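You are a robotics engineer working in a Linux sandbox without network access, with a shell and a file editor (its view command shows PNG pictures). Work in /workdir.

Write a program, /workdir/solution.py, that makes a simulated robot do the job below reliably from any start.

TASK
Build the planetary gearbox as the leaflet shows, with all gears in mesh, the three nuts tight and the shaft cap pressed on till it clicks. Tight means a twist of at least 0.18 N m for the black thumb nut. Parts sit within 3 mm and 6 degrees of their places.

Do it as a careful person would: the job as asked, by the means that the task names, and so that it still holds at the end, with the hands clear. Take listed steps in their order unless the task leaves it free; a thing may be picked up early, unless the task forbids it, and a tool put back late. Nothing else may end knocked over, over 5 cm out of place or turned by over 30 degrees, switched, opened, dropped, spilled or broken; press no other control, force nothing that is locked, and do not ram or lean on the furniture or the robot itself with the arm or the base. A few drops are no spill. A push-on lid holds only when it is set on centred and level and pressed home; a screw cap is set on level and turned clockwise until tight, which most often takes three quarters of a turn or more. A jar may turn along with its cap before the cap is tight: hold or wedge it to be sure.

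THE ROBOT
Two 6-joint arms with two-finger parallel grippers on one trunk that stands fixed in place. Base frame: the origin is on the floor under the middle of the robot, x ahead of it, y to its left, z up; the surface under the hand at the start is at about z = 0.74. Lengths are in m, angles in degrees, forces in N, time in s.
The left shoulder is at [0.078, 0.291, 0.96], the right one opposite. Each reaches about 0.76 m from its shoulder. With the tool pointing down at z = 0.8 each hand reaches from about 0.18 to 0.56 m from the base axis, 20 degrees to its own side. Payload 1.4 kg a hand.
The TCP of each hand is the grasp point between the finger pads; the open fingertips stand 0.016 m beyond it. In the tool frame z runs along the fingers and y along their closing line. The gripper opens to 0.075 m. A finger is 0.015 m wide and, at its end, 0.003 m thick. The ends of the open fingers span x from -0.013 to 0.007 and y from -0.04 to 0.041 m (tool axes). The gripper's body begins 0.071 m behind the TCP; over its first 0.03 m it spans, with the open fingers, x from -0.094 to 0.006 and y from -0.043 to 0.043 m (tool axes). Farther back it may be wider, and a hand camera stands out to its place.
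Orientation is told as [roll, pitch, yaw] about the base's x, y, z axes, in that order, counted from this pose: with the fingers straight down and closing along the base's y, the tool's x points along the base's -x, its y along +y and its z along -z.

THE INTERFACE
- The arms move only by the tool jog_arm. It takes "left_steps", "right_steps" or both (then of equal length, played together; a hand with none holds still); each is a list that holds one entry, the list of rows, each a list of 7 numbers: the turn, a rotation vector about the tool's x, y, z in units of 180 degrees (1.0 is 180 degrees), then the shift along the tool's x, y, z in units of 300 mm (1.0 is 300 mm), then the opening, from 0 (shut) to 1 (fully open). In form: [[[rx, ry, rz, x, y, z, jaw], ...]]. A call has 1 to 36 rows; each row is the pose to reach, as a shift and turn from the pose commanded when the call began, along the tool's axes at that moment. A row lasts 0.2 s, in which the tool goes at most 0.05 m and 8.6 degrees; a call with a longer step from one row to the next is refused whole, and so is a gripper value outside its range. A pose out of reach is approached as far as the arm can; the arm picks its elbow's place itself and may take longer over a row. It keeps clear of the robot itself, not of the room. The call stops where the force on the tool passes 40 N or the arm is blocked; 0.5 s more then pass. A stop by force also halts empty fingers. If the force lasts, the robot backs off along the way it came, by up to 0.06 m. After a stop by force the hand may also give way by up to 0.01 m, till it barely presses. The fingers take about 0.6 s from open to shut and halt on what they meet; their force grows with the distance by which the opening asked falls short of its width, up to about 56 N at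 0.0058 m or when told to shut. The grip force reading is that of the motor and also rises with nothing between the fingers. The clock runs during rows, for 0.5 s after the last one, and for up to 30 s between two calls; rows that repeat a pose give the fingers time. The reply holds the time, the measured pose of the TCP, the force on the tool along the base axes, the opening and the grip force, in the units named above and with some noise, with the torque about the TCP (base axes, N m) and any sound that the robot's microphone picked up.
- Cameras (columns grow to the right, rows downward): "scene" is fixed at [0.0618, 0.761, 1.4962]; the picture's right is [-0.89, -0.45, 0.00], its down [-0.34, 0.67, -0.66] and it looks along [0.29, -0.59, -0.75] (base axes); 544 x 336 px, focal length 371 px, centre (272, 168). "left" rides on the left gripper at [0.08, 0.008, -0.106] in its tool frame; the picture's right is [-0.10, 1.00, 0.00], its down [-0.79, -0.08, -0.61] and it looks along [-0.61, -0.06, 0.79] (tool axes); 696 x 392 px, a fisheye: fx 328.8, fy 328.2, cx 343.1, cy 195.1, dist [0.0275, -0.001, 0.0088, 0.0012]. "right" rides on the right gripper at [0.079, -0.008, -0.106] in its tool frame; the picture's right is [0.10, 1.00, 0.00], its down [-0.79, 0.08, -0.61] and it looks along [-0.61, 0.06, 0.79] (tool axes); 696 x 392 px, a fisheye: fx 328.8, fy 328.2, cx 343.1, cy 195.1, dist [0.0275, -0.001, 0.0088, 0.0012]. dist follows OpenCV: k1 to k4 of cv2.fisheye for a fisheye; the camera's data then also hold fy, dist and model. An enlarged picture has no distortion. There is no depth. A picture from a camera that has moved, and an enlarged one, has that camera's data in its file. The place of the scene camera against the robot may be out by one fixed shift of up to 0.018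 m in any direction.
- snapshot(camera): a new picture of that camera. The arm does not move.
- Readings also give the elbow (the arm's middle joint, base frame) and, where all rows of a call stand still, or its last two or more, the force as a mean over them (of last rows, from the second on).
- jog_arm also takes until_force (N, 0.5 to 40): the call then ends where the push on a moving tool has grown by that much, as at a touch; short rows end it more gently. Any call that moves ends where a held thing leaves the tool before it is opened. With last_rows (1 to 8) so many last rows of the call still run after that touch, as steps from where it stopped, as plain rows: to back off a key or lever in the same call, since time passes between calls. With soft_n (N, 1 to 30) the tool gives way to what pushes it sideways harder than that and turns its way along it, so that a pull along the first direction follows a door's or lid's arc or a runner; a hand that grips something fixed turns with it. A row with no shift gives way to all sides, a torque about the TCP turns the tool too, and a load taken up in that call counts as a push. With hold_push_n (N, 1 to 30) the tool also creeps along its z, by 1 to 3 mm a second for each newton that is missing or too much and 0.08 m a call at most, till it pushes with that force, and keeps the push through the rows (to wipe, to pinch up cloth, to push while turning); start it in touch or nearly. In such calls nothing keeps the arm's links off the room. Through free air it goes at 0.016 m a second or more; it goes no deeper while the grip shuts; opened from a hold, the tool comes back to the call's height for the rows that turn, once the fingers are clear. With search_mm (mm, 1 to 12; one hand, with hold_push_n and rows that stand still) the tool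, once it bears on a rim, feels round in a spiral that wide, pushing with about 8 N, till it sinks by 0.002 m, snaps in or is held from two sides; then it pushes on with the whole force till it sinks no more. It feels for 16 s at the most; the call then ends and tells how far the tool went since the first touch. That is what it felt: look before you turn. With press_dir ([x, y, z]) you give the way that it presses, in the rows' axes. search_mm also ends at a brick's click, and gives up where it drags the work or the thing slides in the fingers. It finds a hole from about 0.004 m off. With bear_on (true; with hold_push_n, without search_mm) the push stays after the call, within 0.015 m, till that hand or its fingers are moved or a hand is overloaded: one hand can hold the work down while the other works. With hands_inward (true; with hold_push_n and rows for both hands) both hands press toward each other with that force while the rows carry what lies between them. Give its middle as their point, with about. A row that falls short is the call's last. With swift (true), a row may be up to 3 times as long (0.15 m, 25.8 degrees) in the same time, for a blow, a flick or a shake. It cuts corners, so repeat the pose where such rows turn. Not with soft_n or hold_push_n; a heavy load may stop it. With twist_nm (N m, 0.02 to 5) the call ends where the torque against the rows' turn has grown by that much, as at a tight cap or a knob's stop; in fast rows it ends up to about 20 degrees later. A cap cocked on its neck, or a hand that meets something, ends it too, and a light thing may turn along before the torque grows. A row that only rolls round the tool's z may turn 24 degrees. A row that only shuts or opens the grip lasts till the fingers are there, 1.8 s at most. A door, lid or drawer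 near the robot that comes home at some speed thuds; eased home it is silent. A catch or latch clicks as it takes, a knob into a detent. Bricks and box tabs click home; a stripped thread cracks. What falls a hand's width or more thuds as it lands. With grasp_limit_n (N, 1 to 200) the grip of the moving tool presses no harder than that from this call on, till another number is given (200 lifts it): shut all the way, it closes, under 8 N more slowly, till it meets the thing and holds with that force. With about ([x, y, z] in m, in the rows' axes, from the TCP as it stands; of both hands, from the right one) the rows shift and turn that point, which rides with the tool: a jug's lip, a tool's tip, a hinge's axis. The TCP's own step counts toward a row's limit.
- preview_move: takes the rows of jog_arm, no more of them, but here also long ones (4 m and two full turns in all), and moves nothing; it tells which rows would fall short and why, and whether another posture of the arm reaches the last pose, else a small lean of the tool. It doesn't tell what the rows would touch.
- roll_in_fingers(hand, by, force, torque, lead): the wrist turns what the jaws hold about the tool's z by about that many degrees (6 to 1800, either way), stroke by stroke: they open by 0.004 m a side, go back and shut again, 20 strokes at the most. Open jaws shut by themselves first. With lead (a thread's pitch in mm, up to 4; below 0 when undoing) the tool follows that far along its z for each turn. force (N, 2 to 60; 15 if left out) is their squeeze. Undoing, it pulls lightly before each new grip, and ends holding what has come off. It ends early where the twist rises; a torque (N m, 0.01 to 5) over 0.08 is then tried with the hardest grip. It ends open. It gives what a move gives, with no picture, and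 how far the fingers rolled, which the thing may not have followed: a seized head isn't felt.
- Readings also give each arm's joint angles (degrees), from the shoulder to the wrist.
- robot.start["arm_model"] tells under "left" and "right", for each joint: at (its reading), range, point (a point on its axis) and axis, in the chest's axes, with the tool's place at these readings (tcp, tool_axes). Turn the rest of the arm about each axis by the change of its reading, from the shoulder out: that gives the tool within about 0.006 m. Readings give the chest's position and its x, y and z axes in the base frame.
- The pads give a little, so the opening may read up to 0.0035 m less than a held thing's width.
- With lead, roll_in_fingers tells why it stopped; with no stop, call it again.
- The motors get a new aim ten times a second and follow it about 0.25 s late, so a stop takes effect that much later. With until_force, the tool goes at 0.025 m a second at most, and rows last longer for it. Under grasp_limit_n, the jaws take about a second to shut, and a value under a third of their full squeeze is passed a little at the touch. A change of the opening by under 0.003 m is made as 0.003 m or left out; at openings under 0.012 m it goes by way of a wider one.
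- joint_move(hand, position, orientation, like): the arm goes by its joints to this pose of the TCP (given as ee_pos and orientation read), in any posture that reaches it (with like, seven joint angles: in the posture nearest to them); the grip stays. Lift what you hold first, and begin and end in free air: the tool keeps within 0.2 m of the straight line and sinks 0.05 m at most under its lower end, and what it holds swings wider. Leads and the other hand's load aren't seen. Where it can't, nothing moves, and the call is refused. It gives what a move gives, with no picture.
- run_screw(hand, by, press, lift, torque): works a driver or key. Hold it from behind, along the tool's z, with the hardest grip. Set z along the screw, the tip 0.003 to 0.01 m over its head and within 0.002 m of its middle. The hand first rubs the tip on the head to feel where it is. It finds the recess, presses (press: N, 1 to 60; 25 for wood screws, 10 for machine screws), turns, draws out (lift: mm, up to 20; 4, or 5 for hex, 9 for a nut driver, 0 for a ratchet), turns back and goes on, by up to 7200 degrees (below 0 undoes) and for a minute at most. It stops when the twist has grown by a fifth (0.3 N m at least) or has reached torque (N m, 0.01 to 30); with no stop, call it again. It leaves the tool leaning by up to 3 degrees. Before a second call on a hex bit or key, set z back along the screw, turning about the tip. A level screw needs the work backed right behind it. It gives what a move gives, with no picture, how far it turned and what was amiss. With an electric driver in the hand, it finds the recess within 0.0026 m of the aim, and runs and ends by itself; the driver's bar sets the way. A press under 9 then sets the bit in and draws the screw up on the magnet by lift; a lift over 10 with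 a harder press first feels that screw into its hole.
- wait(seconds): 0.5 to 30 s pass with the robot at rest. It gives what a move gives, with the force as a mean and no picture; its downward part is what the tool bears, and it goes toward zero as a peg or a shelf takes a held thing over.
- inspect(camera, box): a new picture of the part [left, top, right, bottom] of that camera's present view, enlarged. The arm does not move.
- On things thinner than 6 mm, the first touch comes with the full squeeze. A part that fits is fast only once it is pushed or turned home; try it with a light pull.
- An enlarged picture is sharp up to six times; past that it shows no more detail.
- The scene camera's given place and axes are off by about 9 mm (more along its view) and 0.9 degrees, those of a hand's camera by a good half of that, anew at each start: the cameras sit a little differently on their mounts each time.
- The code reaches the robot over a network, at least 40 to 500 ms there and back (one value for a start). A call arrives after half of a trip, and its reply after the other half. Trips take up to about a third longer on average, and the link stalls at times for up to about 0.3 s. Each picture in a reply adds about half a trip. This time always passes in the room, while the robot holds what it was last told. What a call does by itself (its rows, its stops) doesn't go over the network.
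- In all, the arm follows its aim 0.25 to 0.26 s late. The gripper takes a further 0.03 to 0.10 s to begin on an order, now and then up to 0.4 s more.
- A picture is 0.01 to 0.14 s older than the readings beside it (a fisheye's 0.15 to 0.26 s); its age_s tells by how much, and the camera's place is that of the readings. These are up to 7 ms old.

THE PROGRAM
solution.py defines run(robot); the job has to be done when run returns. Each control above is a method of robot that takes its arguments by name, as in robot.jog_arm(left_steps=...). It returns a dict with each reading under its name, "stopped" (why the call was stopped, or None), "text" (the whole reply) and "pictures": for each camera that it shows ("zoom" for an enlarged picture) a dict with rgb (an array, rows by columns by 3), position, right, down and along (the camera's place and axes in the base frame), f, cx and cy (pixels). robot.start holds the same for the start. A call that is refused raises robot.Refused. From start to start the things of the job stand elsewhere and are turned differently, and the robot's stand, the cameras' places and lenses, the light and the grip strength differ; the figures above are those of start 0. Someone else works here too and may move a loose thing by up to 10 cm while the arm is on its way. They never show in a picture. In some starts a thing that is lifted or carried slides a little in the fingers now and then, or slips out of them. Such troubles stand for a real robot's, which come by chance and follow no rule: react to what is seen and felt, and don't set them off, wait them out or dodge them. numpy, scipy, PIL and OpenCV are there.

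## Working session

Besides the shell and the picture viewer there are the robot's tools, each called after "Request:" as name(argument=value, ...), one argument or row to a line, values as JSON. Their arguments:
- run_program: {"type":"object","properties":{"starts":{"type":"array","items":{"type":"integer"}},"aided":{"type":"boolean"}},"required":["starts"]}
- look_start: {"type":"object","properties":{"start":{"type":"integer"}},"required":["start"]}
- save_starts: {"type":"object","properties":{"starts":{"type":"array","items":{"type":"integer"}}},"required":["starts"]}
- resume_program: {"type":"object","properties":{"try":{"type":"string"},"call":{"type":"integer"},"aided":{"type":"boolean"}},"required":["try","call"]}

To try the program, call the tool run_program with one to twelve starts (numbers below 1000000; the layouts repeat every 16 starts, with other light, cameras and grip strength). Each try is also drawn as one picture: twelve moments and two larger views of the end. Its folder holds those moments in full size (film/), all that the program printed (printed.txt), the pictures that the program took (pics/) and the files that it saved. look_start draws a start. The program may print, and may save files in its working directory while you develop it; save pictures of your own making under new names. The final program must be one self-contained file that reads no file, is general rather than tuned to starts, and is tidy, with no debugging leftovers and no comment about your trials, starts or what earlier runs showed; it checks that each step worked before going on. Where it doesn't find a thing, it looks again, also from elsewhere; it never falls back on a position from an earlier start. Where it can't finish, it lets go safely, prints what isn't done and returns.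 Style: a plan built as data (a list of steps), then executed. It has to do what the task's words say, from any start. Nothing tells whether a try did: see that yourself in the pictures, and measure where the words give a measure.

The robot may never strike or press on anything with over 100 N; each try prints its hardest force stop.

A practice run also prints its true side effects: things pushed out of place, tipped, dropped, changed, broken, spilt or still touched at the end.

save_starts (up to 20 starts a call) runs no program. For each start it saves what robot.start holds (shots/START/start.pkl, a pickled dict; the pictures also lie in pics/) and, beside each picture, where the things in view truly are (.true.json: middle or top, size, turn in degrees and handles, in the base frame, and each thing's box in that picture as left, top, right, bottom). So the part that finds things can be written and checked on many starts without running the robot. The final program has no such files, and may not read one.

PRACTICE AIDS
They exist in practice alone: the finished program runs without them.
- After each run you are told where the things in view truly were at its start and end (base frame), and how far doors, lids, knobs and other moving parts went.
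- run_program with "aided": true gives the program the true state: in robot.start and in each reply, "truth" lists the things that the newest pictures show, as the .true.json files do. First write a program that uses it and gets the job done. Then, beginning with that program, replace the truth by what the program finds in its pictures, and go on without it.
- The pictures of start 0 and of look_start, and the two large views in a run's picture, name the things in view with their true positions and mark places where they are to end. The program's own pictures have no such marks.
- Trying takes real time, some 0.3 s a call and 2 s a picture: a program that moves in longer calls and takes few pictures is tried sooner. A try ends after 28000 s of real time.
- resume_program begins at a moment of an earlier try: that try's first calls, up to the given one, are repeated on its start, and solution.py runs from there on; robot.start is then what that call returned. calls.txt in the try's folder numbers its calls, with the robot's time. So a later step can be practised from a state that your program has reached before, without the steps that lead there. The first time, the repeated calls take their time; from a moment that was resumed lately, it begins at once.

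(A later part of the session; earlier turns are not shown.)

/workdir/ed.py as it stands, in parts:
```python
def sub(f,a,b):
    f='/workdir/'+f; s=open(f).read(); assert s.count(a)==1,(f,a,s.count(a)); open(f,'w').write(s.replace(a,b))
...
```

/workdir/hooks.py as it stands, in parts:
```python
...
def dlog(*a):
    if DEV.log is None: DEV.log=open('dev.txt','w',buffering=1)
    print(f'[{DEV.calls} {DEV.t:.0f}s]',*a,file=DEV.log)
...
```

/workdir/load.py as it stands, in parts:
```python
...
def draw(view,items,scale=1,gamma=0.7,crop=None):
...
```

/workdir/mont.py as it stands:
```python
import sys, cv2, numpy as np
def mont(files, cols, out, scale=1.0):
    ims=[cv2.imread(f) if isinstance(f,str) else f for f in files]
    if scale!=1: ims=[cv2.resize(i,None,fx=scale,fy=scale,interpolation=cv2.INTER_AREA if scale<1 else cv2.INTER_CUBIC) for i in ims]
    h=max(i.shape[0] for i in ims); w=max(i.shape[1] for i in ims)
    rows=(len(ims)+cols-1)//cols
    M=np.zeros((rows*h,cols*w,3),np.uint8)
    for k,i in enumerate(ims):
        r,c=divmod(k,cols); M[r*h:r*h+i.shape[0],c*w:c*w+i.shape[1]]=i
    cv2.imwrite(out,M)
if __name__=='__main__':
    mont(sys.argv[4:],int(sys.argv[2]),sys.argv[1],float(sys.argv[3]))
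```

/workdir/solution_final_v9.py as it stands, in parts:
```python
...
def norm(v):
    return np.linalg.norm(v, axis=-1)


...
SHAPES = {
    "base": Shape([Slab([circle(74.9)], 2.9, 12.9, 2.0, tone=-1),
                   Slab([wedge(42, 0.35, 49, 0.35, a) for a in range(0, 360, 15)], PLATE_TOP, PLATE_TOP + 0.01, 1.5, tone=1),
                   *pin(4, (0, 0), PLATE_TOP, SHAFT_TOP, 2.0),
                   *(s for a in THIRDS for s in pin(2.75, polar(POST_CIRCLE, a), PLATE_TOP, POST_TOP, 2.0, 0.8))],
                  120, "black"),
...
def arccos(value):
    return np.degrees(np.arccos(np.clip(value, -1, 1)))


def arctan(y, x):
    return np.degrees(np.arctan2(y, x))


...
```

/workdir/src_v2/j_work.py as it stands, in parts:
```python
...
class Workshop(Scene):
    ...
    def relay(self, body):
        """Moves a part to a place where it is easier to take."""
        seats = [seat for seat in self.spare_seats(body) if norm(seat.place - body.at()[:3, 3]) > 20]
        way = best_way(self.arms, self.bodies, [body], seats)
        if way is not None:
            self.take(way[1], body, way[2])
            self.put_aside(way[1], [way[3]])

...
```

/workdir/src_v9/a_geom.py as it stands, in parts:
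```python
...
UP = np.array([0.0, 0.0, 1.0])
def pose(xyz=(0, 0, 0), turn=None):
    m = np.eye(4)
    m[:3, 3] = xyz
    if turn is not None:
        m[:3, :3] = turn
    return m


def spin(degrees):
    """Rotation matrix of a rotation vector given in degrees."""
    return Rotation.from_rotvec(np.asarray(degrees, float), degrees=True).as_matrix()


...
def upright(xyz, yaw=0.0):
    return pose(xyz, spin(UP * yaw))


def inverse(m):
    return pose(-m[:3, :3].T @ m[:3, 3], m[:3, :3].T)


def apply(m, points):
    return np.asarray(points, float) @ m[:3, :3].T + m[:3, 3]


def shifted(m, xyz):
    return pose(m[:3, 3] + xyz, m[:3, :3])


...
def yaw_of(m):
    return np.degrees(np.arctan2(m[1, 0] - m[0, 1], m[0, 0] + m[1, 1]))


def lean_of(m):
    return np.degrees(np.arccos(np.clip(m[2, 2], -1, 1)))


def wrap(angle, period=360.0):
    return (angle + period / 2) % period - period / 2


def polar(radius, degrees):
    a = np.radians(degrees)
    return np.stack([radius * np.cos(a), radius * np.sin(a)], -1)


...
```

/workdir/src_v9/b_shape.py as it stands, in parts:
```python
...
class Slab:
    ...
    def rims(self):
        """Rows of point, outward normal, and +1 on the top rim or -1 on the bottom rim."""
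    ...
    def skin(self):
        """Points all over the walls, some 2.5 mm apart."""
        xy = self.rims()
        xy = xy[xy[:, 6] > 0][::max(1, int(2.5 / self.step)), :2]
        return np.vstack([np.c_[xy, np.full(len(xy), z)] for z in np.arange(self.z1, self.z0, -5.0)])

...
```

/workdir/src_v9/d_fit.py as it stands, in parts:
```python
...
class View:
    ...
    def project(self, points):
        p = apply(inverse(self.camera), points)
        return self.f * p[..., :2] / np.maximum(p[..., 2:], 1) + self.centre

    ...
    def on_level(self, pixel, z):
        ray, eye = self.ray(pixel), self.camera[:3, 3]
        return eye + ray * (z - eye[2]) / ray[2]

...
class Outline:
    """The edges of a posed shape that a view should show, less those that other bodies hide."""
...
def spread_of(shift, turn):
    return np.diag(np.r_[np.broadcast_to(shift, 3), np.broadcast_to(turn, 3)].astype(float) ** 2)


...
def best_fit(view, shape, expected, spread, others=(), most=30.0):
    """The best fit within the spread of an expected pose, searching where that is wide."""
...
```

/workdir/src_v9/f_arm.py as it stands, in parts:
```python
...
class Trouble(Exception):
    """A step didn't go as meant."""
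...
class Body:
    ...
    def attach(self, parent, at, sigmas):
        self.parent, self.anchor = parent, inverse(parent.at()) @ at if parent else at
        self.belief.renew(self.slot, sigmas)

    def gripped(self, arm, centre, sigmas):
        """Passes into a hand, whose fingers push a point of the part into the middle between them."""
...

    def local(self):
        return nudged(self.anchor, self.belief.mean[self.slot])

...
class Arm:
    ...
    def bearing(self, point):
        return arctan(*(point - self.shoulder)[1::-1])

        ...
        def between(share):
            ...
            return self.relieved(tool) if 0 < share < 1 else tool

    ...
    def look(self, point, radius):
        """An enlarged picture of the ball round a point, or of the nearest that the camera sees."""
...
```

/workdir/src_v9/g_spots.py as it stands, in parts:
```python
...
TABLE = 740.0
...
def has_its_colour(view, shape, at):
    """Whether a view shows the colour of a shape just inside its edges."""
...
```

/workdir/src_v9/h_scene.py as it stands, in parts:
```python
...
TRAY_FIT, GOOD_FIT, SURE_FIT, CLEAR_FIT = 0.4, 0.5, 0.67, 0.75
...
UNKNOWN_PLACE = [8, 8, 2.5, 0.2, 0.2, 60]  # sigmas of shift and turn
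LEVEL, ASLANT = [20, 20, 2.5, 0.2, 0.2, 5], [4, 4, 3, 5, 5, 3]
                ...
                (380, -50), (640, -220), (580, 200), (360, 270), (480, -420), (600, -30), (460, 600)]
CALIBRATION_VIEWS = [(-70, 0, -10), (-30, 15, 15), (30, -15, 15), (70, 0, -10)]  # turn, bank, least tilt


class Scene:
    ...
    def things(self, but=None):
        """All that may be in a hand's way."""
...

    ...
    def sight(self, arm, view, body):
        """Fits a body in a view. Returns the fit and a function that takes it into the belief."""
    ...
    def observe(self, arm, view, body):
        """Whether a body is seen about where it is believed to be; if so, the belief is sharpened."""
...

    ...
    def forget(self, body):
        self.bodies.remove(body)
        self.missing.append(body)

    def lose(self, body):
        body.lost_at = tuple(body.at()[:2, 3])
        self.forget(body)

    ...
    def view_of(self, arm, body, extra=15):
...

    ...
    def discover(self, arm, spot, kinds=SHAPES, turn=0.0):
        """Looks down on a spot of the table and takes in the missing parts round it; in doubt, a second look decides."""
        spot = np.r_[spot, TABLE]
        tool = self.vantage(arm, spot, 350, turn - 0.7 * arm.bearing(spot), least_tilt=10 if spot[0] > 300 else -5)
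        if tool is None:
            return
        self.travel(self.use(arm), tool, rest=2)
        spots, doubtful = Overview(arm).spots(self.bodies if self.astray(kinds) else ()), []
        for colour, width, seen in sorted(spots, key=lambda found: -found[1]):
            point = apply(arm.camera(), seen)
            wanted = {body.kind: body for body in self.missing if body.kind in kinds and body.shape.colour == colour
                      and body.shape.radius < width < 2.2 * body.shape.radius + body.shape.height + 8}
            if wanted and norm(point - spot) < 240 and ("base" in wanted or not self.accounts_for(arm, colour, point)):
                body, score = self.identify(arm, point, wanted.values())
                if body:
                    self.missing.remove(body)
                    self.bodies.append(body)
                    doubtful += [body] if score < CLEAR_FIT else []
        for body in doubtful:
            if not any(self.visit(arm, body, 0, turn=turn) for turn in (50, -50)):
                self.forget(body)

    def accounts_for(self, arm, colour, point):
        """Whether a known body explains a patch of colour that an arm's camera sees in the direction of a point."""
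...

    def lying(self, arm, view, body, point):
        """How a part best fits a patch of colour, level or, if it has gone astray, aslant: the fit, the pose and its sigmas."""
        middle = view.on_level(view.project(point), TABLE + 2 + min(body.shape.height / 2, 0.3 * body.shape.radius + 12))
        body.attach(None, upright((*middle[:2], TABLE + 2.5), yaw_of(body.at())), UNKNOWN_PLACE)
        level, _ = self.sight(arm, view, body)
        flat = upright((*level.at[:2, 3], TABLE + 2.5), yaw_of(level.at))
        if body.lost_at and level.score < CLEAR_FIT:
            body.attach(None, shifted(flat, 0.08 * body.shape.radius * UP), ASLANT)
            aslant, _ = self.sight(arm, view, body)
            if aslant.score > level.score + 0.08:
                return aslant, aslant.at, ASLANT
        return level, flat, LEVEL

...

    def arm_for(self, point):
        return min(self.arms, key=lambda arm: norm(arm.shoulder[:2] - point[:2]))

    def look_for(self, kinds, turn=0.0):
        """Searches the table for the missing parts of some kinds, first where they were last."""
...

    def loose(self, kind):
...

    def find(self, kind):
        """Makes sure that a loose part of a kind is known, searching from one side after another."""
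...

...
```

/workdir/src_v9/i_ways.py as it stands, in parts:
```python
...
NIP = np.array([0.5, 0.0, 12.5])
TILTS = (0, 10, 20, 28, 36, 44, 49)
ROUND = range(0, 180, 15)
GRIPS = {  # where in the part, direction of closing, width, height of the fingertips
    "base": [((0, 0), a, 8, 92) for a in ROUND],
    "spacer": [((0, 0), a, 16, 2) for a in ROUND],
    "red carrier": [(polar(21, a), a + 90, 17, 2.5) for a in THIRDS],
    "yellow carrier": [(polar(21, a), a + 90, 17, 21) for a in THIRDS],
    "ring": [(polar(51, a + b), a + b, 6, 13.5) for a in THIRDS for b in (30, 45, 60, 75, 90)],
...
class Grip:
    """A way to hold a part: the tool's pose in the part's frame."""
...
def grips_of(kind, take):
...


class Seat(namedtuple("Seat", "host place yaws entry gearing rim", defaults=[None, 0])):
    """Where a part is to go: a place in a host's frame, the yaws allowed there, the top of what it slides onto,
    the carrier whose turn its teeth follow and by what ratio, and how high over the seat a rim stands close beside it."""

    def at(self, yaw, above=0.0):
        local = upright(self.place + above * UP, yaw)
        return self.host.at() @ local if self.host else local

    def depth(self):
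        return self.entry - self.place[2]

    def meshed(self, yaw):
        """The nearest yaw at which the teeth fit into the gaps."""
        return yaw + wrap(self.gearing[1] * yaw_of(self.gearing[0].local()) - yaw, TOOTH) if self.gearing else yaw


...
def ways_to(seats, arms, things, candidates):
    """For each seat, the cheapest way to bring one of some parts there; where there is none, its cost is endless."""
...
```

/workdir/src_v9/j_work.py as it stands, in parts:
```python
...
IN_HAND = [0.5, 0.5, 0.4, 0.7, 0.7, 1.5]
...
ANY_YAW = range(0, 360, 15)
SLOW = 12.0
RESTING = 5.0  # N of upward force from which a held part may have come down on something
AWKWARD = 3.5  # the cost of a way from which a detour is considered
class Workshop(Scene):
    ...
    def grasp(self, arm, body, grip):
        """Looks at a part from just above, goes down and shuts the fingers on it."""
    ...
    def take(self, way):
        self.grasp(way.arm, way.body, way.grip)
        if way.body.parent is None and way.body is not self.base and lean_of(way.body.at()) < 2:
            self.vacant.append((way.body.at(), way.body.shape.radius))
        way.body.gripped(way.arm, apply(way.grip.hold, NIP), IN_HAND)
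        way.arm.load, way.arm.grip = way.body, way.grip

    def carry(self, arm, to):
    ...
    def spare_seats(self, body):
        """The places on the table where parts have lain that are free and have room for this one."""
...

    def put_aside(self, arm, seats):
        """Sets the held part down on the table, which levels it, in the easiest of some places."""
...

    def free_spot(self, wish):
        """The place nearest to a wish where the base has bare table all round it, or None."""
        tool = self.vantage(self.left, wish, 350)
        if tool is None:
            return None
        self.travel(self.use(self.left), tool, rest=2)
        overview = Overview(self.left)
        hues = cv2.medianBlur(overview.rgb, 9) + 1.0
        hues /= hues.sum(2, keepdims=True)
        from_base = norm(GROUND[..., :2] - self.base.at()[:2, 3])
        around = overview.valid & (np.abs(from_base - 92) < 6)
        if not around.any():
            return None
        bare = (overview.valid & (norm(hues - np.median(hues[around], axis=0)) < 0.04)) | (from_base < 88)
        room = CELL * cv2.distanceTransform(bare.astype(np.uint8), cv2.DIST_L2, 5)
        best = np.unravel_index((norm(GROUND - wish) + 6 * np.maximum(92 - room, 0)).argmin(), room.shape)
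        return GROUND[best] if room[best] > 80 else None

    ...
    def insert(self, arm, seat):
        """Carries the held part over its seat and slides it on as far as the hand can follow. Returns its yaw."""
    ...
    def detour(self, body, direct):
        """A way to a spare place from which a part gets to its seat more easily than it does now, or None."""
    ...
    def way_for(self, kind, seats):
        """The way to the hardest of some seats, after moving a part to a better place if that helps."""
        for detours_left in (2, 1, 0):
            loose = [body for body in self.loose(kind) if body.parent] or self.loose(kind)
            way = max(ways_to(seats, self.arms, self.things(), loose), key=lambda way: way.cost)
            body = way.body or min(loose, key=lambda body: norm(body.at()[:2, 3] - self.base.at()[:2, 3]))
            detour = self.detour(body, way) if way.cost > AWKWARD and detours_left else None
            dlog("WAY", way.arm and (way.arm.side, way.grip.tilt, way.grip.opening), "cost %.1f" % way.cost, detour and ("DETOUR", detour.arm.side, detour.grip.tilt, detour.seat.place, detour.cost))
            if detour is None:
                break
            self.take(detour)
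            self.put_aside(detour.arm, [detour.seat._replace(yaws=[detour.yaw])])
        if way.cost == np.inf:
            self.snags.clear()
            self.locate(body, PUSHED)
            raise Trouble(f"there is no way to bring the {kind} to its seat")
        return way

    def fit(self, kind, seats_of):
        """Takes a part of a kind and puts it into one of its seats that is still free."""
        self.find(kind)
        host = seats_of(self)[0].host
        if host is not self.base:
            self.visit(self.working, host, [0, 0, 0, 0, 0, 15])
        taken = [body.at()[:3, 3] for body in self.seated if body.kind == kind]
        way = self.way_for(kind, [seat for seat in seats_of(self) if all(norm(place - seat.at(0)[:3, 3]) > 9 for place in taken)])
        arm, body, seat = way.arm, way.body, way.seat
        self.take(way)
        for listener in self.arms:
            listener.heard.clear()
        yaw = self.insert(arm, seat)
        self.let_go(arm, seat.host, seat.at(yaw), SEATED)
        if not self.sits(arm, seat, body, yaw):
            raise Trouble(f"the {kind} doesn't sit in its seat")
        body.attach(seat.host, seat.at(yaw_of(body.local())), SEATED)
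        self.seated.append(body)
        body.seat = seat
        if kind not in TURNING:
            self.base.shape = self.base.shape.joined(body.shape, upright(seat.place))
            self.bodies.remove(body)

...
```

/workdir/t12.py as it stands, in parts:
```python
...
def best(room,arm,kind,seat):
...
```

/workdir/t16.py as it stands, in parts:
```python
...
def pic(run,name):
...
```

View /workdir/v/m.png

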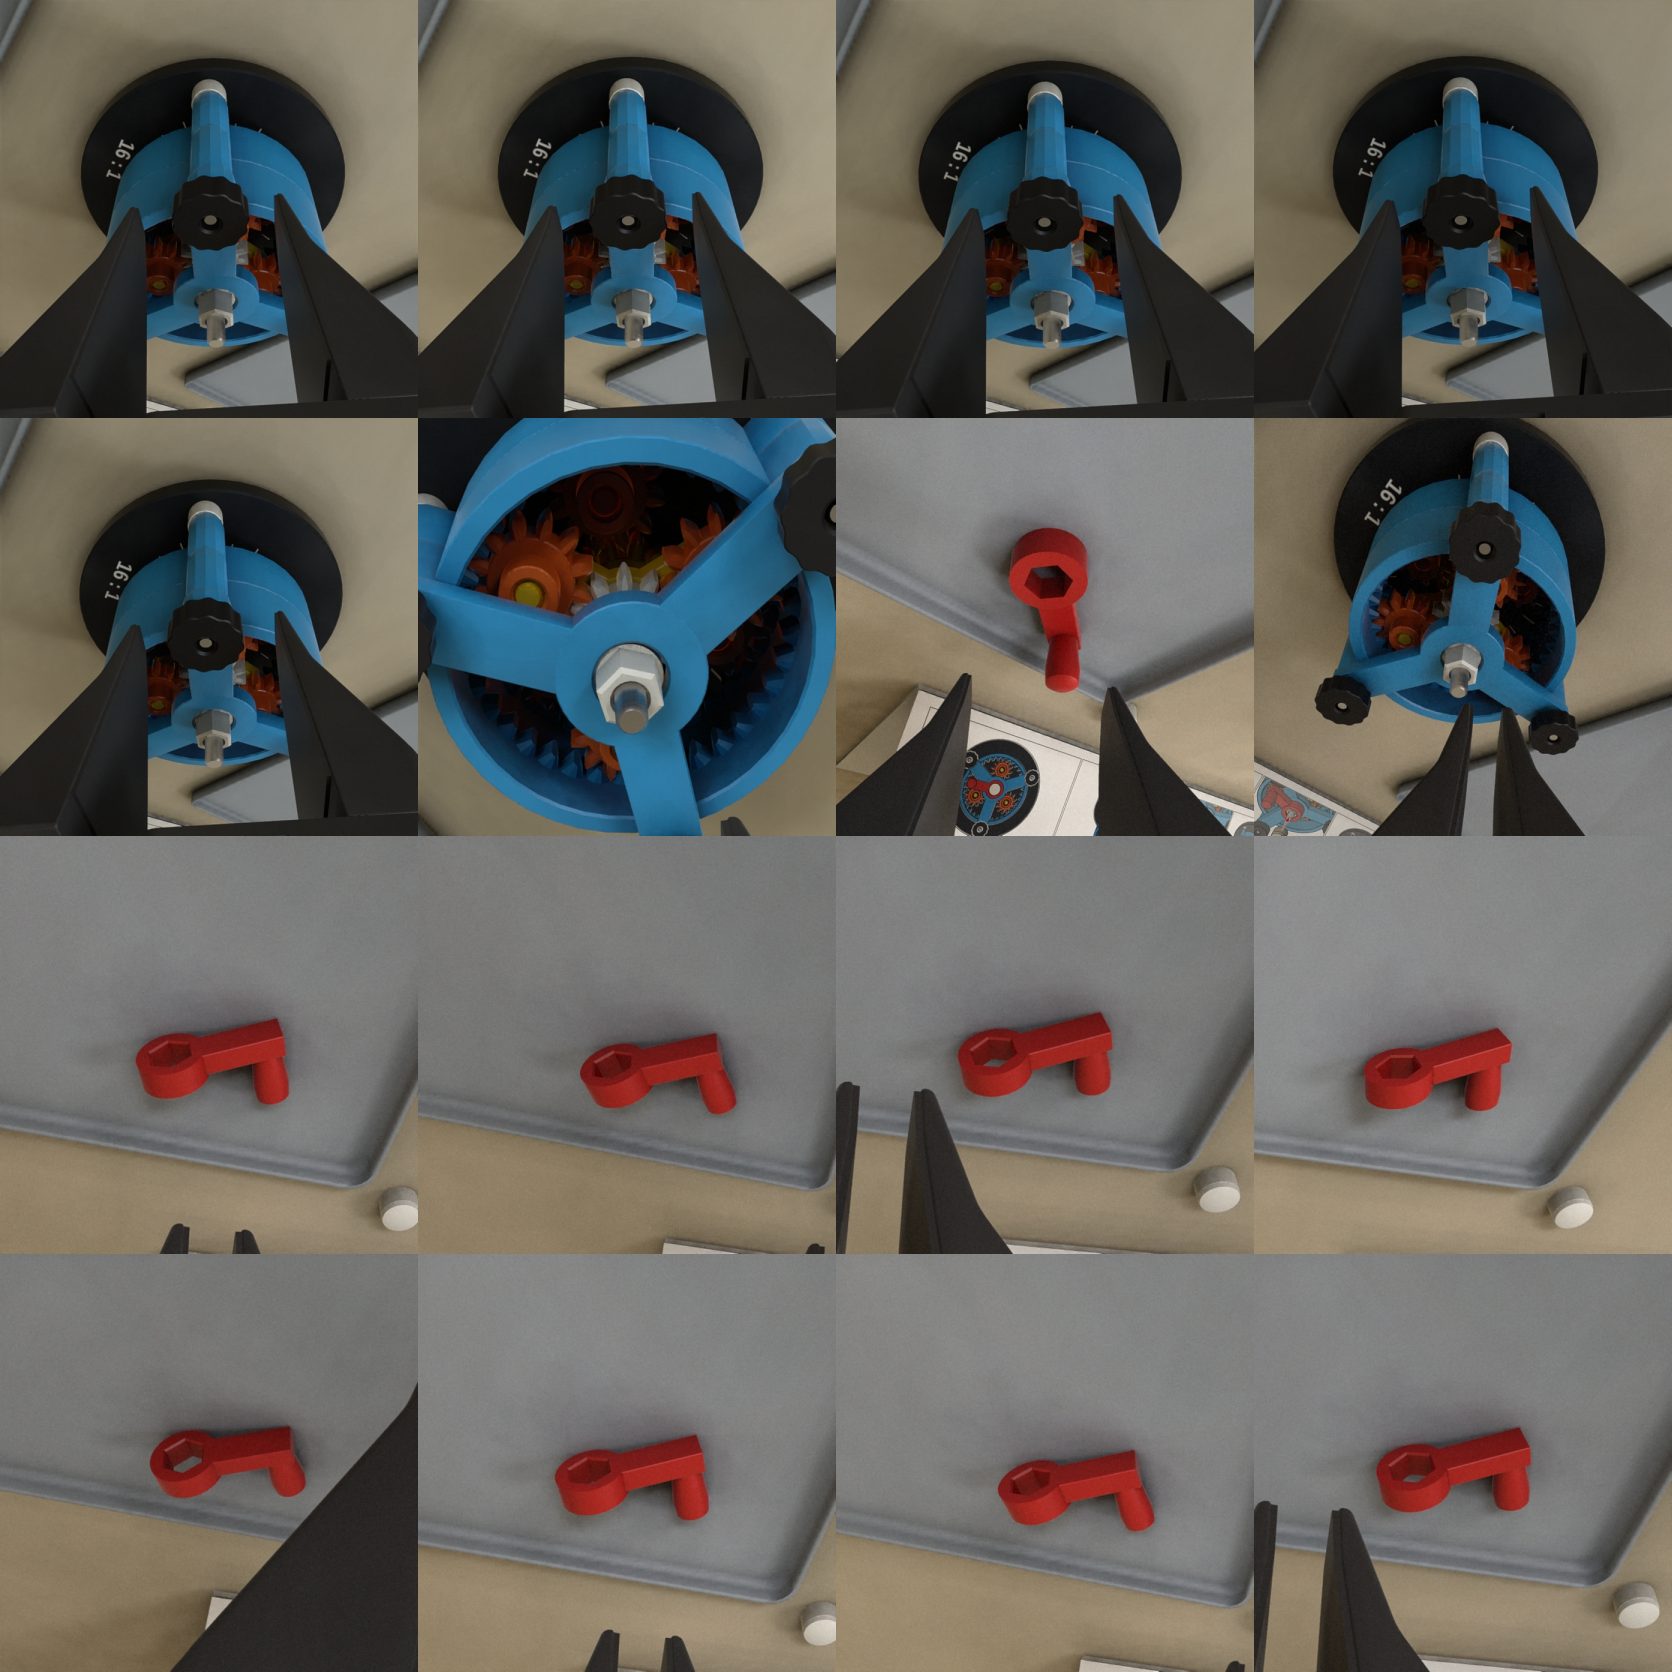

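```bash
cd /workdir; cat load.py; cat m_dev.py; cat cfg.py; cat > t52.py <<'EOF'
from load import *
import pickle
for kind,shape in SHAPES.items():
    if kind in('tray','snag','base'): continue
    corners=np.vstack([np.c_[l,np.full(len(l),z)] for s in shape.slabs for l in s.loops for z in (s.z0,s.z1)])
    w=[];c=[]
    for s in shape.slabs:
        ij=np.argwhere(s.mask); w.append(len(ij)*(s.z1-s.z0)); c.append([*(s.low+ij.mean(0)[::-1]*s.CELL),(s.z0+s.z1)/2])
    com=np.average(c,axis=0,weights=w)
    planes=ConvexHull(corners).equations
    h=-(planes[:,:3]@com+planes[:,3]); feet=com+planes[:,:3]*h[:,None]
    st=(feet@planes[:,:3].T+planes[:,3]).max(1)<1e-3
    # basin sizes by steepest descent on sphere
    rng=np.random.default_rng(0); d=rng.normal(size=(1500,3)); d/=norm(d)[:,None]
    V=corners[ConvexHull(corners).vertices]-com
    for it in range(1500):
        v=V[(d@V.T).argmax(1)]; g=v-d*(v*d).sum(1)[:,None]; d=d-0.004*g/np.maximum(norm(g),3)[:,None]; d/=norm(d)[:,None]
    lean=arccos(-d[:,2]); az=arctan(d[:,1],d[:,0])%(shape.period or 1e-3)
    from collections import Counter
    print(kind,'com',com.round(1))
    print('   stable',sorted({(int(round(arccos(-n[2]))),int(round(arctan(n[1],n[0])%(shape.period or 1e-3))),round(float(x),1)) for n,x in zip(planes[st],h[st])})[:14])
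    print('   basins',[(k,round(v/15)) for k,v in Counter((int(round(l/5)*5),int(round(a/15)*15) if 5<l<175 else 0) for l,a in zip(lean,az)).most_common(7)])
s=pickle.load(open('shots/0/start.pkl','rb')); print([j['range'] for j in s['arm_model']['left']['joints']] if 'joints' in s['arm_model']['left'] else s['arm_model']['left'])
EOF
python t52.py
```

```text
import glob,pickle,sys
for _f in sorted(glob.glob('/workdir/src/[a-y]_*.py')): exec(compile(open(_f).read(),_f,'exec'))
from mont import mont
def view_of(p):
    R=np.c_[p['right'],p['down'],p['along']]; u,s,vt=np.linalg.svd(R)
    return View(p['rgb'],p['f'],p['cx'],p['cy'],pose(np.array(p['position'])*1000,u@vt))
def draw(view,items,scale=1,gamma=0.7,crop=None):
    im=(255*(view.rgb[...,::-1]/255)**gamma).astype(np.uint8)
    if scale!=1: im=cv2.resize(im,None,fx=scale,fy=scale,interpolation=cv2.INTER_CUBIC)
    im=np.ascontiguousarray(im); allp=[]
    for k,(shape,at) in enumerate(items):
        o=Outline(view,shape,at,[it for j,it in enumerate(items) if j!=k]); allp.append(o.pixels)
        for p,sil in zip(o.pixels,o.weight>0.5):
            cv2.circle(im,tuple(int(v) for v in ((p+0.5)*scale-0.5)*16),14,(0,255,0) if sil else (255,0,255),-1,cv2.LINE_AA,4)
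    if crop and len(allp[0]):
        lo=np.maximum(allp[0].min(0)-15,0)*scale; hi=(allp[0].max(0)+15)*scale
        im=im[int(lo[1]):int(hi[1]),int(lo[0]):int(hi[0])]; s=crop/max(im.shape[:2]); im=cv2.resize(im,None,fx=s,fy=s,interpolation=cv2.INTER_AREA if s<1 else cv2.INTER_CUBIC)
    return im
from scipy.spatial import cKDTree
np.set_printoptions(precision=2,suppress=True,linewidth=170)
def solve_shape(make,par,views,ats,free,reach=(2,1,0.6,0.4,0.3,0.3),prior=None,psig=1.5,others=None,verbose=True):
    """joint Gauss-Newton on shape parameters and one pose per view; prior: list of (mean,spread)"""
    par=dict(par); p0=dict(par); ats=list(ats)
    for R in reach:
        S=make(par); Sd=[make({**par,k:par[k]+0.05}) for k in free]; n=len(free)
        H=np.zeros((n+6*len(views),)*2); g=np.zeros(len(H)); sc=[]
        for i,v in enumerate(views):
            ot=others[i] if others else ()
            pm,ps=prior[i] if prior else (ats[i],spread_of(10,3))
            f=refine(v,S,ats[i],pm,ps,ot,reach=R); ats[i]=at=f.at; sc.append(f.score)
            o=Outline(v,S,at,ot); s=v.scale_at(at[:3,3]); w=max(R*s*0.7,1)
            off,sure=match(*o.peaks(int(2.5*w+2)),w); W=sure*o.weight/(0.1*s+0.3)**2*0.25
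            J=np.zeros((len(off),len(H))); J[:,n+6*i:n+6*i+6]=o.slopes(at)
            key=lambda p,a,w:np.c_[p,w*3]
            for k,S2 in enumerate(Sd):
                r2=S2.edges(apply(inverse(at),v.camera[:3,3])); d,j=cKDTree(key(r2[:,:3],0,r2[:,6:9])).query(key(o.points,0,o.away))
                dp=r2[j,:3]-o.points; al=o.along+r2[j,3:6]; al/=norm(al)[:,None]+1e-9
                dp-=(dp*al).sum(1)[:,None]*al
                dp[norm(dp)>0.2]=0
                J[:,k]=((v.project(apply(at,o.points+dp))-o.pixels)*o.normals).sum(1)/0.05
            H+=J.T@(J*W[:,None]); g+=J.T@(W*off); F=np.linalg.inv(ps)
            H[n+6*i:n+6*i+6,n+6*i:n+6*i+6]+=F; g[n+6*i:n+6*i+6]-=F@difference(at,pm)
        for k,name in enumerate(free): H[k,k]+=1/psig**2; g[k]-=(par[name]-p0[name])/psig**2
        x=np.linalg.solve(H,g); sd=np.sqrt(np.diag(np.linalg.inv(H)))
        for k,name in enumerate(free): par[name]+=x[k]
        ats=[nudged(a,x[n+6*i:n+6*i+6]) for i,a in enumerate(ats)]
    if verbose: print('  '.join(f'{k}={par[k]:.2f}({sd[j]:.2f})' for j,k in enumerate(free)),'| scores',np.round(sc,2))
    return par,ats

def vw(e): return View(e['rgb'],e['f'],*e['c'],e['cam'])
import traceback
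def truth_line():
    t=getattr(DEV,'truth',None)
    return '; '.join(f"{x['name']} {np.array(x.get('middle',x.get('top')))*1000}" for x in t) if t else ''
def run(robot):
    robot=Counting(robot)
    cfg=dict(resume=None,stop=99,extra=None,keep=(),attempts=4); cfg['t0']=robot.start.get('time',999); exec(open('/workdir/cfg.py').read(),cfg); DEV.keep=cfg['keep']
    if cfg['resume']:
        Arm.heard=[]
        shop=restore('/workdir/runs/'+cfg['resume'],robot)
        for a in shop.arms:
            if a.side+'_ee_pos' in robot.start: a.read(robot.start)
        if cfg.get('fix'): exec(open('/workdir/'+cfg['fix']).read(),globals()); fix(shop)
    else: shop=Fitter(robot,KIT); shop.k=0
    ok=True
    while ok and shop.k<min(cfg['stop'],len(PLAN)):
        name,move,*details=PLAN[shop.k]; ok=False
        for attempt in range(getattr(shop,'attempt',0),cfg['attempts']):
            shop.attempt=attempt; save(shop,f'state_{shop.k:02d}_c{DEV.calls}.pkl'); dlog('STEP',shop.k,name,attempt or '')
            try:
                if attempt: shop.recover()
                move(shop,*details); ok=True; break
            except (Trouble,robot.Refused) as e:
                print(DEV.calls,name,':',e); dlog('TROUBLE',repr(e))
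        shop.k+=ok; shop.attempt=0
        if shop.k==1: dump(shop)
    save(shop,f'state_{shop.k:02d}_c{DEV.calls}.pkl')
    if cfg['extra']: exec(open('/workdir/'+cfg['extra']).read(),globals()); extra(shop,robot)
    dump(shop); shop.leave()
    if DEV.keep: pickle.dump(DEV.views,open('views.pkl','wb'))
    print('steps done',shop.k,'of',len(PLAN),'cpu %.0f'%time.process_time())
attempts=8
spacer com [0. 0. 5.]
   stable [(0, 0, 4.6), (90, 0, 7.9), (90, 0, 8.0), (180, 0, 4.6)]
   basins [((90, 0), 50), ((180, 0), 26), ((0, 0), 24)]
red carrier com [0.  0.  8.3]
   stable [(0, 60, 5.8), (90, 60, 23.4), (90, 60, 23.5), (105, 60, 23.1), (135, 60, 26.7), (135, 60, 26.8), (180, 0, 19.8)]
   basins [((0, 0), 40), ((105, 60), 29), ((180, 0), 18), ((90, 60), 12), ((135, 60), 1), ((120, 60), 0), ((125, 60), 0)]
yellow carrier com [ 0.   0.  18.6]
   stable [(0, 0, 18.2), (47, 30, 24.0), (47, 90, 24.0), (71, 60, 21.5), (180, 0, 27.5)]
   basins [((70, 60), 61), ((0, 0), 20), ((180, 0), 12), ((45, 90), 4), ((45, 30), 3), ((80, 60), 0), ((85, 60), 0)]
ring com [ 0.1 -0.  13.3]
   stable [(0, 0, 12.8), (90, 42, 53.9), (90, 42, 54.0), (90, 43, 53.9), (90, 44, 53.9), (90, 44, 54.0), (90, 45, 53.9), (90, 46, 54.0), (90, 47, 53.9), (90, 48, 53.9), (90, 49, 54.0), (90, 50, 53.9), (90, 51, 53.9), (90, 52, 54.0)]
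   basins [((0, 0), 40), ((180, 0), 39), ((90, 75), 10), ((90, 45), 8), ((90, 60), 2)]
planet com [0.  0.  6.2]
   stable [(0, 0, 5.8), (90, 0, 17.1), (90, 15, 16.7), (90, 30, 17.1), (131, 15, 14.2), (132, 0, 14.3), (132, 1, 14.3), (132, 2, 14.3), (132, 4, 14.3), (132, 7, 14.3), (132, 8, 14.3), (132, 22, 14.3), (132, 25, 14.3), (132, 26, 14.3)]
   basins [((0, 0), 36), ((130, 15), 26), ((90, 15), 16), ((180, 0), 8), ((130, 30), 5), ((130, 0), 5), ((90, 30), 2)]
sun com [ 0.   0.  14.8]
   stable [(0, 0, 14.4), (102, 0, 15.0), (102, 60, 15.0), (104, 30, 14.7), (180, 0, 31.2)]
   basins [((105, 30), 50), ((0, 0), 18), ((100, 60), 14), ((100, 0), 11), ((105, 15), 3), ((105, 45), 2), ((180, 0), 1)]
bridge com [0.1 0.  4.2]
   stable [(0, 60, 3.7), (90, 60, 39.9), (90, 60, 40.1), (180, 0, 3.6)]
   basins [((180, 0), 46), ((0, 0), 46), ((90, 60), 6), ((15, 60), 0), ((50, 60), 0), ((130, 60), 0), ((100, 60), 0)]
nut com [0. 0. 8.]
   stable [(0, 0, 8.0), (45, 13, 11.3), (45, 14, 11.3), (45, 16, 11.2), (45, 16, 11.3), (45, 17, 11.3), (46, 15, 11.3), (90, 15, 12.3), (90, 15, 12.4), (180, 0, 5.9)]
   basins [((90, 15), 34), ((180, 0), 30), ((0, 0), 23), ((45, 15), 14)]
crank com [20.1 -0.   9. ]
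   stable [(0, 0, 9.0), (0, 3, 9.0), (0, 357, 9.0), (90, 0, 24.9), (90, 81, 10.8), (90, 279, 10.8), (94, 346, 25.7), (140, 114, 15.8), (140, 246, 15.8), (157, 177, 15.1), (157, 183, 15.1)]
   basins [((90, 75), 26), ((90, 285), 25), ((0, 0), 24), ((155, 180), 11), ((155, 165), 2), ((155, 195), 2), ((90, 0), 2)]
cap com [0.  0.  5.9]
   stable [(0, 0, 5.9), (90, 0, 9.5), (180, 0, 6.1)]
   basins [((90, 0), 54), ((0, 0), 23), ((180, 0), 22)]
{'at': [27.72, 10.94, 0.0, 82.26, 86.72, 89.77, 27.62], 'range': [[-148.0, 173.0], [-88.0, 118.0], [0.0, 0.0], [2.0, 175.0], [-88.0, 88.0], [2.0, 178.0], [-118.0, 118.0]], 'point': [[0.06, 0.3, -0.0409], [0.0777, 0.2907, 0.0], [0.0777, 0.2907, 0.0], [0.1221, 0.2674, 0.2592], [0.3416, 0.152, 0.3054], [0.3766, 0.1336, 0.2315], [0.3416, 0.1519, 0.1961]], 'axis': [[0.0, 0.0, -1.0], [0.4651, 0.8853, 0.0], [0.0, 0.0, 0.0], [0.4651, 0.8853, 0.0], [0.4651, 0.8853, 0.0], [0.8853, -0.4651, 0.0013], [0.0007, 0.0042, 1.0]], 'slides': [False, False, False, False, False, False, False], 'tcp': [0.2976, 0.1514, 0.0651], 'tool_axes': [[-1.0, 0.0018, 0.0007], [0.0018, 1.0, -0.0042], [-0.0007, -0.0042, -1.0]]}
```

```bash
cd /workdir && cat t16.py | head -40; grep -n "grips_of\|\.lying\|def lose\|def forget\|dlog" src/*.py | cut -c1-170
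```

```text
from load import *
import json,os
dlog=lambda *a:None
class Counting: pass
def restore(name):
    class U(pickle.Unpickler):
        def persistent_load(s,p): return None if p[0] in ('robot','refused') else SHAPES[p[1]] if p[0]=='shape' else globals()[p[1]]
    return U(open(name,'rb')).load()[0]
def pic(run,name):
    p=json.load(open(f'runs/{run}/pics/{name}.json')); p['rgb']=cv2.imread(f'runs/{run}/pics/{name}.png')[...,::-1].copy(); return p
def true_cam(arm,p):
    arm.reading=camera_of(p)@inverse(arm.mount); return arm.camera()
def undist(arm,p,f=420,size=(900,760)):
    cam=true_cam(arm,p); u,v=np.meshgrid(np.arange(size[0])-size[0]/2,np.arange(size[1])-size[1]/2)
    pts=apply(cam,np.dstack([u/f,v/f,np.ones_like(u)])*100); px=arm.pixels(pts).astype('f')
    return View(cv2.remap(p['rgb'],px,None,cv2.INTER_CUBIC,borderMode=cv2.BORDER_REPLICATE),f,size[0]/2,size[1]/2,cam)
if __name__=='__main__':
    ims=[]
    for run in ('027_start20','027_start21','027_start22'):
        shop=restore(sorted(glob.glob(f'runs/{run}/state_01*'))[0])
        for fn in sorted(glob.glob(f'runs/{run}/pics/0[0-6]*_[lr]*.json'))[2:5]:
            name=os.path.basename(fn)[:-5]; arm=shop.left if 'left' in name else shop.right
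            v=undist(arm,pic(run,name)); im=np.ascontiguousarray(v.rgb[...,::-1].astype(np.uint8)); cv2.putText(im,run+name,(5,30),0,1,(255,255,255),2); ims.append(im)
    mont(ims,3,'v/m.png',0.6)
def zoom_of(run,call):
    ins=[int(l.split()[0]) for l in open(f'runs/{run}/calls.txt') if l.split()[-1:]==['inspect']]
    zs=sorted((os.path.basename(z)[:-5] for z in glob.glob(f'runs/{run}/pics/*zoom.json')),key=lambda z:int(z.split('_')[0]))
    assert len(ins)==len(zs),(len(ins),len(zs))
    return pic(run,zs[ins.index(call)])
def state_near(run,call):
    return restore(min(glob.glob(f'runs/{run}/state_*'),key=lambda s:abs(int(s.split('_c')[-1][:-4])-call)))
def logged_fits(run,kind):
    import re
    for l in open(f'runs/{run}/dev.txt'):
        m=re.match(r'\[(\d+) \d+s\] fit (\d+) (\w) (.*) score ([\d.]+) n (\d+) d \[(.*)\] at \[(.*)\] yaw (\S+)',l)
        if m and m[4]==kind: yield int(m[1]),m[3],float(m[5]),np.array(m[8].split(),float),float(m[9])
def view_at(run,call,side,shop=None):
    shop=shop or state_near(run,call); arm=shop.left if side=='l' else shop.right; p=zoom_of(run,call)
    return View(p['rgb'],p['f'],p['cx'],p['cy'],true_cam(arm,p)),arm,shop
def snaps_of(run):
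src/f_arm.py:294:            dlog("     crept", difference(self.reading, before))
src/g_spots.py:41:    dlog("colour", shape.colour, "%.0f %.2f %.2f" % (hue, saturation, value))
src/h_scene.py:103:    def forget(self, body):
src/h_scene.py:107:    def lose(self, body):
src/h_scene.py:145:            dlog("tips", arm.side, fit.score, difference(fit.at, arm.at()), overlay(view, tips, fit.at, (), "0000 tips " + arm.side))
src/h_scene.py:161:        dlog("tray", fit.score, fit.at[:3, 3], yaw_of(fit.at), overlay(view, tray.shape, fit.at, (), "0000 tray " + arm.side))
src/h_scene.py:227:        trials = [(*self.lying(arm, view, body, point), body) for body in wanted]
src/i_ways.py:37:def grips_of(kind, take):
src/i_ways.py:95:        for grip in grips_of(body.kind, take) if norm(at[:2, 3] - arm.shoulder[:2]) < 720 else ():
src/j_work.py:165:            dlog("miss", miss)
src/j_work.py:190:            dlog("lower", height, difference(body.at(), seat.at(yaw, height)))
src/j_work.py:212:            dlog("entered", difference(body.at(), seat.at(yaw, entered)))
src/j_work.py:228:                dlog("sits", body.kind, miss)
src/j_work.py:258:            dlog("WAY", way.arm and (way.arm.side, way.grip.tilt, way.grip.opening), "cost %.1f" % way.cost, detour and ("DETOUR", detour.arm.side, deto
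src/k_fasten.py:36:        dlog("STROKE", arm.side, grip.tilt, yaws[0], yaws[-1])
src/k_fasten.py:58:            dlog("stroke", stroke, "to go %.0f" % to_go, "by %.1f" % turn, withstood, reply["stopped"], nut.local()[2, 3])
src/k_fasten.py:76:        dlog("tight at", nut.local()[:3, 3])
```

```bash
cd /workdir && cat > /tmp/e.py <<'EOF'
import sys; sys.path.insert(0,'/workdir')
from ed import sub, between
open('/workdir/src/b_shape.py','a').write('''

class Fallen:
    """A shape that has fallen onto one side (an azimuth). It is told in an upright frame in which its top lies toward -x."""

    def __init__(self, shape, lean, side, handle, width):
        """It is to be gripped round a point, the handle, with the fingers closing along y."""
        self.shape, self.lean, self.side = shape, lean, side
        self.rest = self.leaning(lean)
        self.skin = apply(self.rest, shape.skin)
        self.radius, self.height = norm(self.skin[:, :2]).max(), self.skin[:, 2].max()
        self.period, self.colour = shape.period if lean == 180 else 360, shape.colour
        handle = apply(self.rest, handle)
        self.grip = handle[:2], 90, width, max(handle[2] - 5.5, 1.5)

    def leaning(self, lean):
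        """The shape's pose in this frame if it touched the ground leaning by some degrees."""
        turn = spin((0, -lean, 0)) @ spin(UP * (180 - self.side))
        points = np.vstack([slab.rims()[:, :3] for slab in self.shape.slabs]) @ turn.T
        return pose(-points.min(0) - np.ptp(points, axis=0) * (0.5, 0.5, 0), turn)

    def hides(self, p, eye):
        return self.shape.hides(apply(inverse(self.rest), p), apply(inverse(self.rest), eye))

    def edges(self, eye):
        rows, turn = self.shape.edges(apply(inverse(self.rest), eye)), self.rest[:3, :3]
        return np.c_[apply(self.rest, rows[:, :3]), rows[:, 3:6] @ turn.T, rows[:, 6:9] @ turn.T, rows[:, 9:]]
''')
open('/workdir/src/c_parts.py','a').write('''FALLS = {kind: [Fallen(SHAPES[kind], *fall) for fall in falls] for kind, falls in {  # how a dropped part may come to lie
    "spacer": [(90, 0, (0, 0, 5), 16)],
    "yellow carrier": [(71, 60, (*polar(21, 240), 24), 17), (180, 60, (0, 0, 5), 34)],
    "planet": [(lean, 15, (0, 0, 5), 34) for lean in (90, 131, 180)],
    "sun": [(104, 30, (0, 0, 22), 18)],
    "nut": [(lean, 15, (0, 0, 9), 26) for lean in (45, 90)],
    "crank": [(90, 81, (38, 0, 20), 14), (90, 279, (38, 0, 20), 14), (157, 180, (0, 0, 5), 28)],
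    "cap": [(90, 0, (0, 0, 6), 19)],
}.items()}
''')
sub('src/f_arm.py','''    def local(self):
''','''    def fallen(self):
        return isinstance(self.shape, Fallen)

    def local(self):
''')
sub('src/h_scene.py','''        self.missing.append(body)

    def lose''','''        self.missing.append(body)
        if body.fallen():
            body.shape = SHAPES[body.kind]

    def lose''')
sub('src/h_scene.py','''                body, score = self.identify(arm, point, wanted.values())
                if body:
                    self.missing.remove(body)
                    self.bodies.append(body)
                    doubtful += [body] if score < CLEAR_FIT else []
''','''                doubtful += self.identify(arm, point, wanted.values())
''')
between('src/h_scene.py','    def lying(self','    def arm_for','''    def try_as(self, arm, view, body, shape, at, sigmas):
        """How a missing part would fit if it showed some shape about at a pose."""
        standing, body.shape = body.shape, shape
        body.attach(None, at, sigmas)
        fit, _ = self.sight(arm, view, body)
        body.shape = standing
        return fit

    def lying(self, arm, view, body, point):
        """The best guess of how a part lies at a patch of colour: level or, if it has gone astray, aslant or fallen."""
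        def resting(shape, yaw):
            middle = view.on_level(view.project(point), TABLE + 2 + min(shape.height / 2, 0.3 * shape.radius + 12))
            fit = self.try_as(arm, view, body, shape, upright((*middle[:2], TABLE + 2.5), yaw), UNKNOWN_PLACE)
            return Guess(fit, body, shape, upright((*fit.at[:2, 3], TABLE + 2.5), yaw_of(fit.at)), LEVEL)

        level = resting(body.shape, yaw_of(body.at()))
        if not body.lost_at or level.fit.score >= CLEAR_FIT:
            return level
        aslant = self.try_as(arm, view, body, body.shape, shifted(level.at, 0.08 * body.shape.radius * UP), ASLANT)
        others = [Guess(aslant, body, body.shape, aslant.at, ASLANT),
                  *(resting(shape, arm.bearing(point) + 90) for shape in FALLS.get(body.kind, ()))]
        return max(level, *others, key=lambda guess: guess.fit.score + 0.08 * (guess is level))

    def identify(self, arm, point, wanted):
        """Looks closer at a patch of colour and takes in the wanted part that fits it best. Returns it in a list if in doubt."""
        view = arm.look(point, max(body.shape.radius + body.shape.height / 3 for body in wanted) + 25)
        guesses = [self.lying(arm, view, body, point) for body in wanted]
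        for fit, body, shape, at, sigmas in sorted(guesses, key=lambda guess: -guess.fit.score):
            if (fit.score >= GOOD_FIT + 0.05 and fit.count > 0.55 * len(Outline(view, shape, fit.at).points)
                    and has_its_colour(view, shape, fit.at)
                    and (body is self.base or not self.accounts_for(arm, shape.colour, fit.at[:3, 3]))):
                self.missing.remove(body)
                self.bodies.append(body)
                body.shape = shape
                body.attach(None, at, sigmas)
                if self.observe(arm, view, body):
                    return [body] if fit.score < CLEAR_FIT else []
                self.forget(body)
                break
        return []

''')
sub('src/h_scene.py','''# turn, bank, least tilt
''','''# turn, bank, least tilt
Guess = namedtuple("Guess", "fit body shape at sigmas")
''')
sub('src/i_ways.py','''TILTS = (0, 10, 20, 28, 36, 44, 49)
''','''TILTS = (0, 10, 20, 28, 36, 44, 49)
BACK_TILTS = (-12, -24, -30, -36)
''')
between('src/i_ways.py','def grips_of','class Seat','''def grips_of(body, take):
    places, tilts = ([body.shape.grip], TILTS + BACK_TILTS) if body.fallen() else (GRIPS[body.kind], TILTS)
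    return [Grip(xy + polar(take.aside, closing + 90), closing + flip, width, tips + take.higher, tilt, take.wider)
            for tilt in tilts for xy, closing, width, tips in places for flip in (0, 180)]


''')
sub('src/i_ways.py','grips_of(body.kind, take)','grips_of(body, take)')
between('src/i_ways.py','class Seat','    def depth','''class Seat(namedtuple("Seat", "host place yaws entry gearing rim righting", defaults=[None, 0, pose()])):
    """Where a part is to go: a place in a host's frame, the yaws allowed there, the top of what it slides onto,
    the carrier whose turn its teeth follow and by what ratio, how high over the seat a rim stands close beside it,
    and how a fallen part is turned up."""

    def at(self, yaw, above=0.0):
        local = upright(self.place + above * UP, yaw) @ self.righting
        return self.host.at() @ local if self.host else local

''')
sub('src/j_work.py','''SLOW = 12.0
''','''SIDEWAYS = np.array([-110, -90, -70, 70, 90, 110])  # yaws from the arm's bearing at which the hand can tilt both ways
SLOW = 12.0
''')
sub('src/j_work.py','''    def free_spot(self''','''    def way_up(self, body):
        """The way that turns a fallen part about the fingers' closing line as near to upright as one grip allows."""
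        shape, here = body.shape, body.at()[:3, 3]
        spots = [*sorted(self.spare_seats(body), key=lambda seat: norm(seat.place - here))[:2], Seat(None, here, (), here[2])]
        for turn in (80, 65, 50, 0):
            righting = shape.leaning(max(shape.lean - turn, 10)) @ inverse(shape.rest)
            seats = [seat._replace(yaws=self.arm_for(seat.place).bearing(seat.place) + SIDEWAYS, righting=righting) for seat in spots]
            for way in ways_to(seats, self.arms, self.things(), [body]):
                if way.cost < np.inf:
                    dlog("WAY UP", shape.lean, turn, way.arm.side, way.grip.tilt, way.seat.place, way.yaw)
                    return way
        self.lose(body)
        raise Trouble(f"there is no way to take the fallen {body.kind}")

    def stand_up(self, kind):
        """Finds the loose parts of a kind and turns over those that have fallen until they stand."""
        for _ in range(4):
            self.find(kind)
            fallen = [body for body in self.loose(kind) if body.fallen()]
            if not fallen:
                return
            self.relay(self.way_up(fallen[0]))
            self.lose(fallen[0])
            self.look_for([kind])
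        raise Trouble(f"the {kind} has fallen over and can't be stood up")

    def free_spot(self''')
sub('src/j_work.py','''    def way_up(self''','''    def relay(self, way):
        """Moves a part to another place on the table."""
        self.take(way)
        self.put_aside(way.arm, [way.seat._replace(yaws=[way.yaw])])

    def way_up(self''')
sub('src/j_work.py','''            self.take(detour)
            self.put_aside(detour.arm, [detour.seat._replace(yaws=[detour.yaw])])
''','''            self.relay(detour)
''')
sub('src/j_work.py','''        self.find(kind)
        host = seats_of''','''        self.stand_up(kind)
        host = seats_of''')
sub('src/j_work.py','''        if way.body.parent is None and way.body is not self.base and lean_of(way.body.at()) < 2:
            self.vacant.append((way.body.at(), way.body.shape.radius))
        way.body.gripped(way.arm, apply(way.grip.hold, NIP), IN_HAND)
        way.arm.load, way.arm.grip = way.body, way.grip
''','''        if body.parent is None and body is not self.base and not body.fallen() and lean_of(body.at()) < 2:
            self.vacant.append((body.at(), body.shape.radius))
        body.gripped(arm, apply(grip.hold, NIP), IN_HAND)
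        arm.load, arm.grip = body, grip
''')
sub('src/j_work.py','''        self.grasp(way.arm, way.body, way.grip)
''','''        body, arm, grip = way.body, way.arm, way.grip
        self.grasp(arm, body, grip)
''')
EOF
python /tmp/e.py && python build.py hooks.py m_dev.py && cat > t53.py <<'EOF'
from t16 import *
import time
# recognition of the fallen crank in the real pictures of 118, camera as read
run='039_start118'; ims=[]
for name in ('827_zoom','830_zoom','833_zoom','840_zoom'):
    v=view_of(pic(run,name)); out=[]
    hsv=cv2.cvtColor(v.rgb,cv2.COLOR_RGB2HSV); m=(np.abs(wrap(hsv[...,0]))<14)&(hsv[...,1]>0.68); c=np.argwhere(m).mean(0)[::-1]
    p=v.on_level(c,TABLE+15)
    for shape in [SHAPES['crank'],*FALLS['crank']]:
        t=time.time(); f=best_fit(v,shape,upright((*p[:2],TABLE+2.5),0),spread_of((8,8,8),(3,3,60))); out.append((f.score,shape,f.at,time.time()-t))
    print(name,[(round(o[0],2),round(o[3],1)) for o in out]); b=max(out,key=lambda o:o[0]); ims.append(draw(v,[(b[1],b[2])],crop=400))
mont(ims,4,'v/m.png')
EOF
python t53.py
```

```text
827_zoom [(np.float64(0.33), 0.8), (np.float64(0.53), 0.7), (np.float64(0.87), 0.7), (np.float64(0.27), 0.7)]
830_zoom [(np.float64(0.31), 0.8), (np.float64(0.52), 0.7), (np.float64(0.8), 0.7), (np.float64(0.27), 0.6)]
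833_zoom [(np.float64(0.49), 0.8), (np.float64(0.51), 0.7), (np.float64(0.82), 0.6), (np.float64(0.24), 0.6)]
840_zoom [(np.float64(0.32), 0.7), (np.float64(0.59), 0.6), (np.float64(0.8), 0.6), (np.float64(0.32), 0.6)]
```

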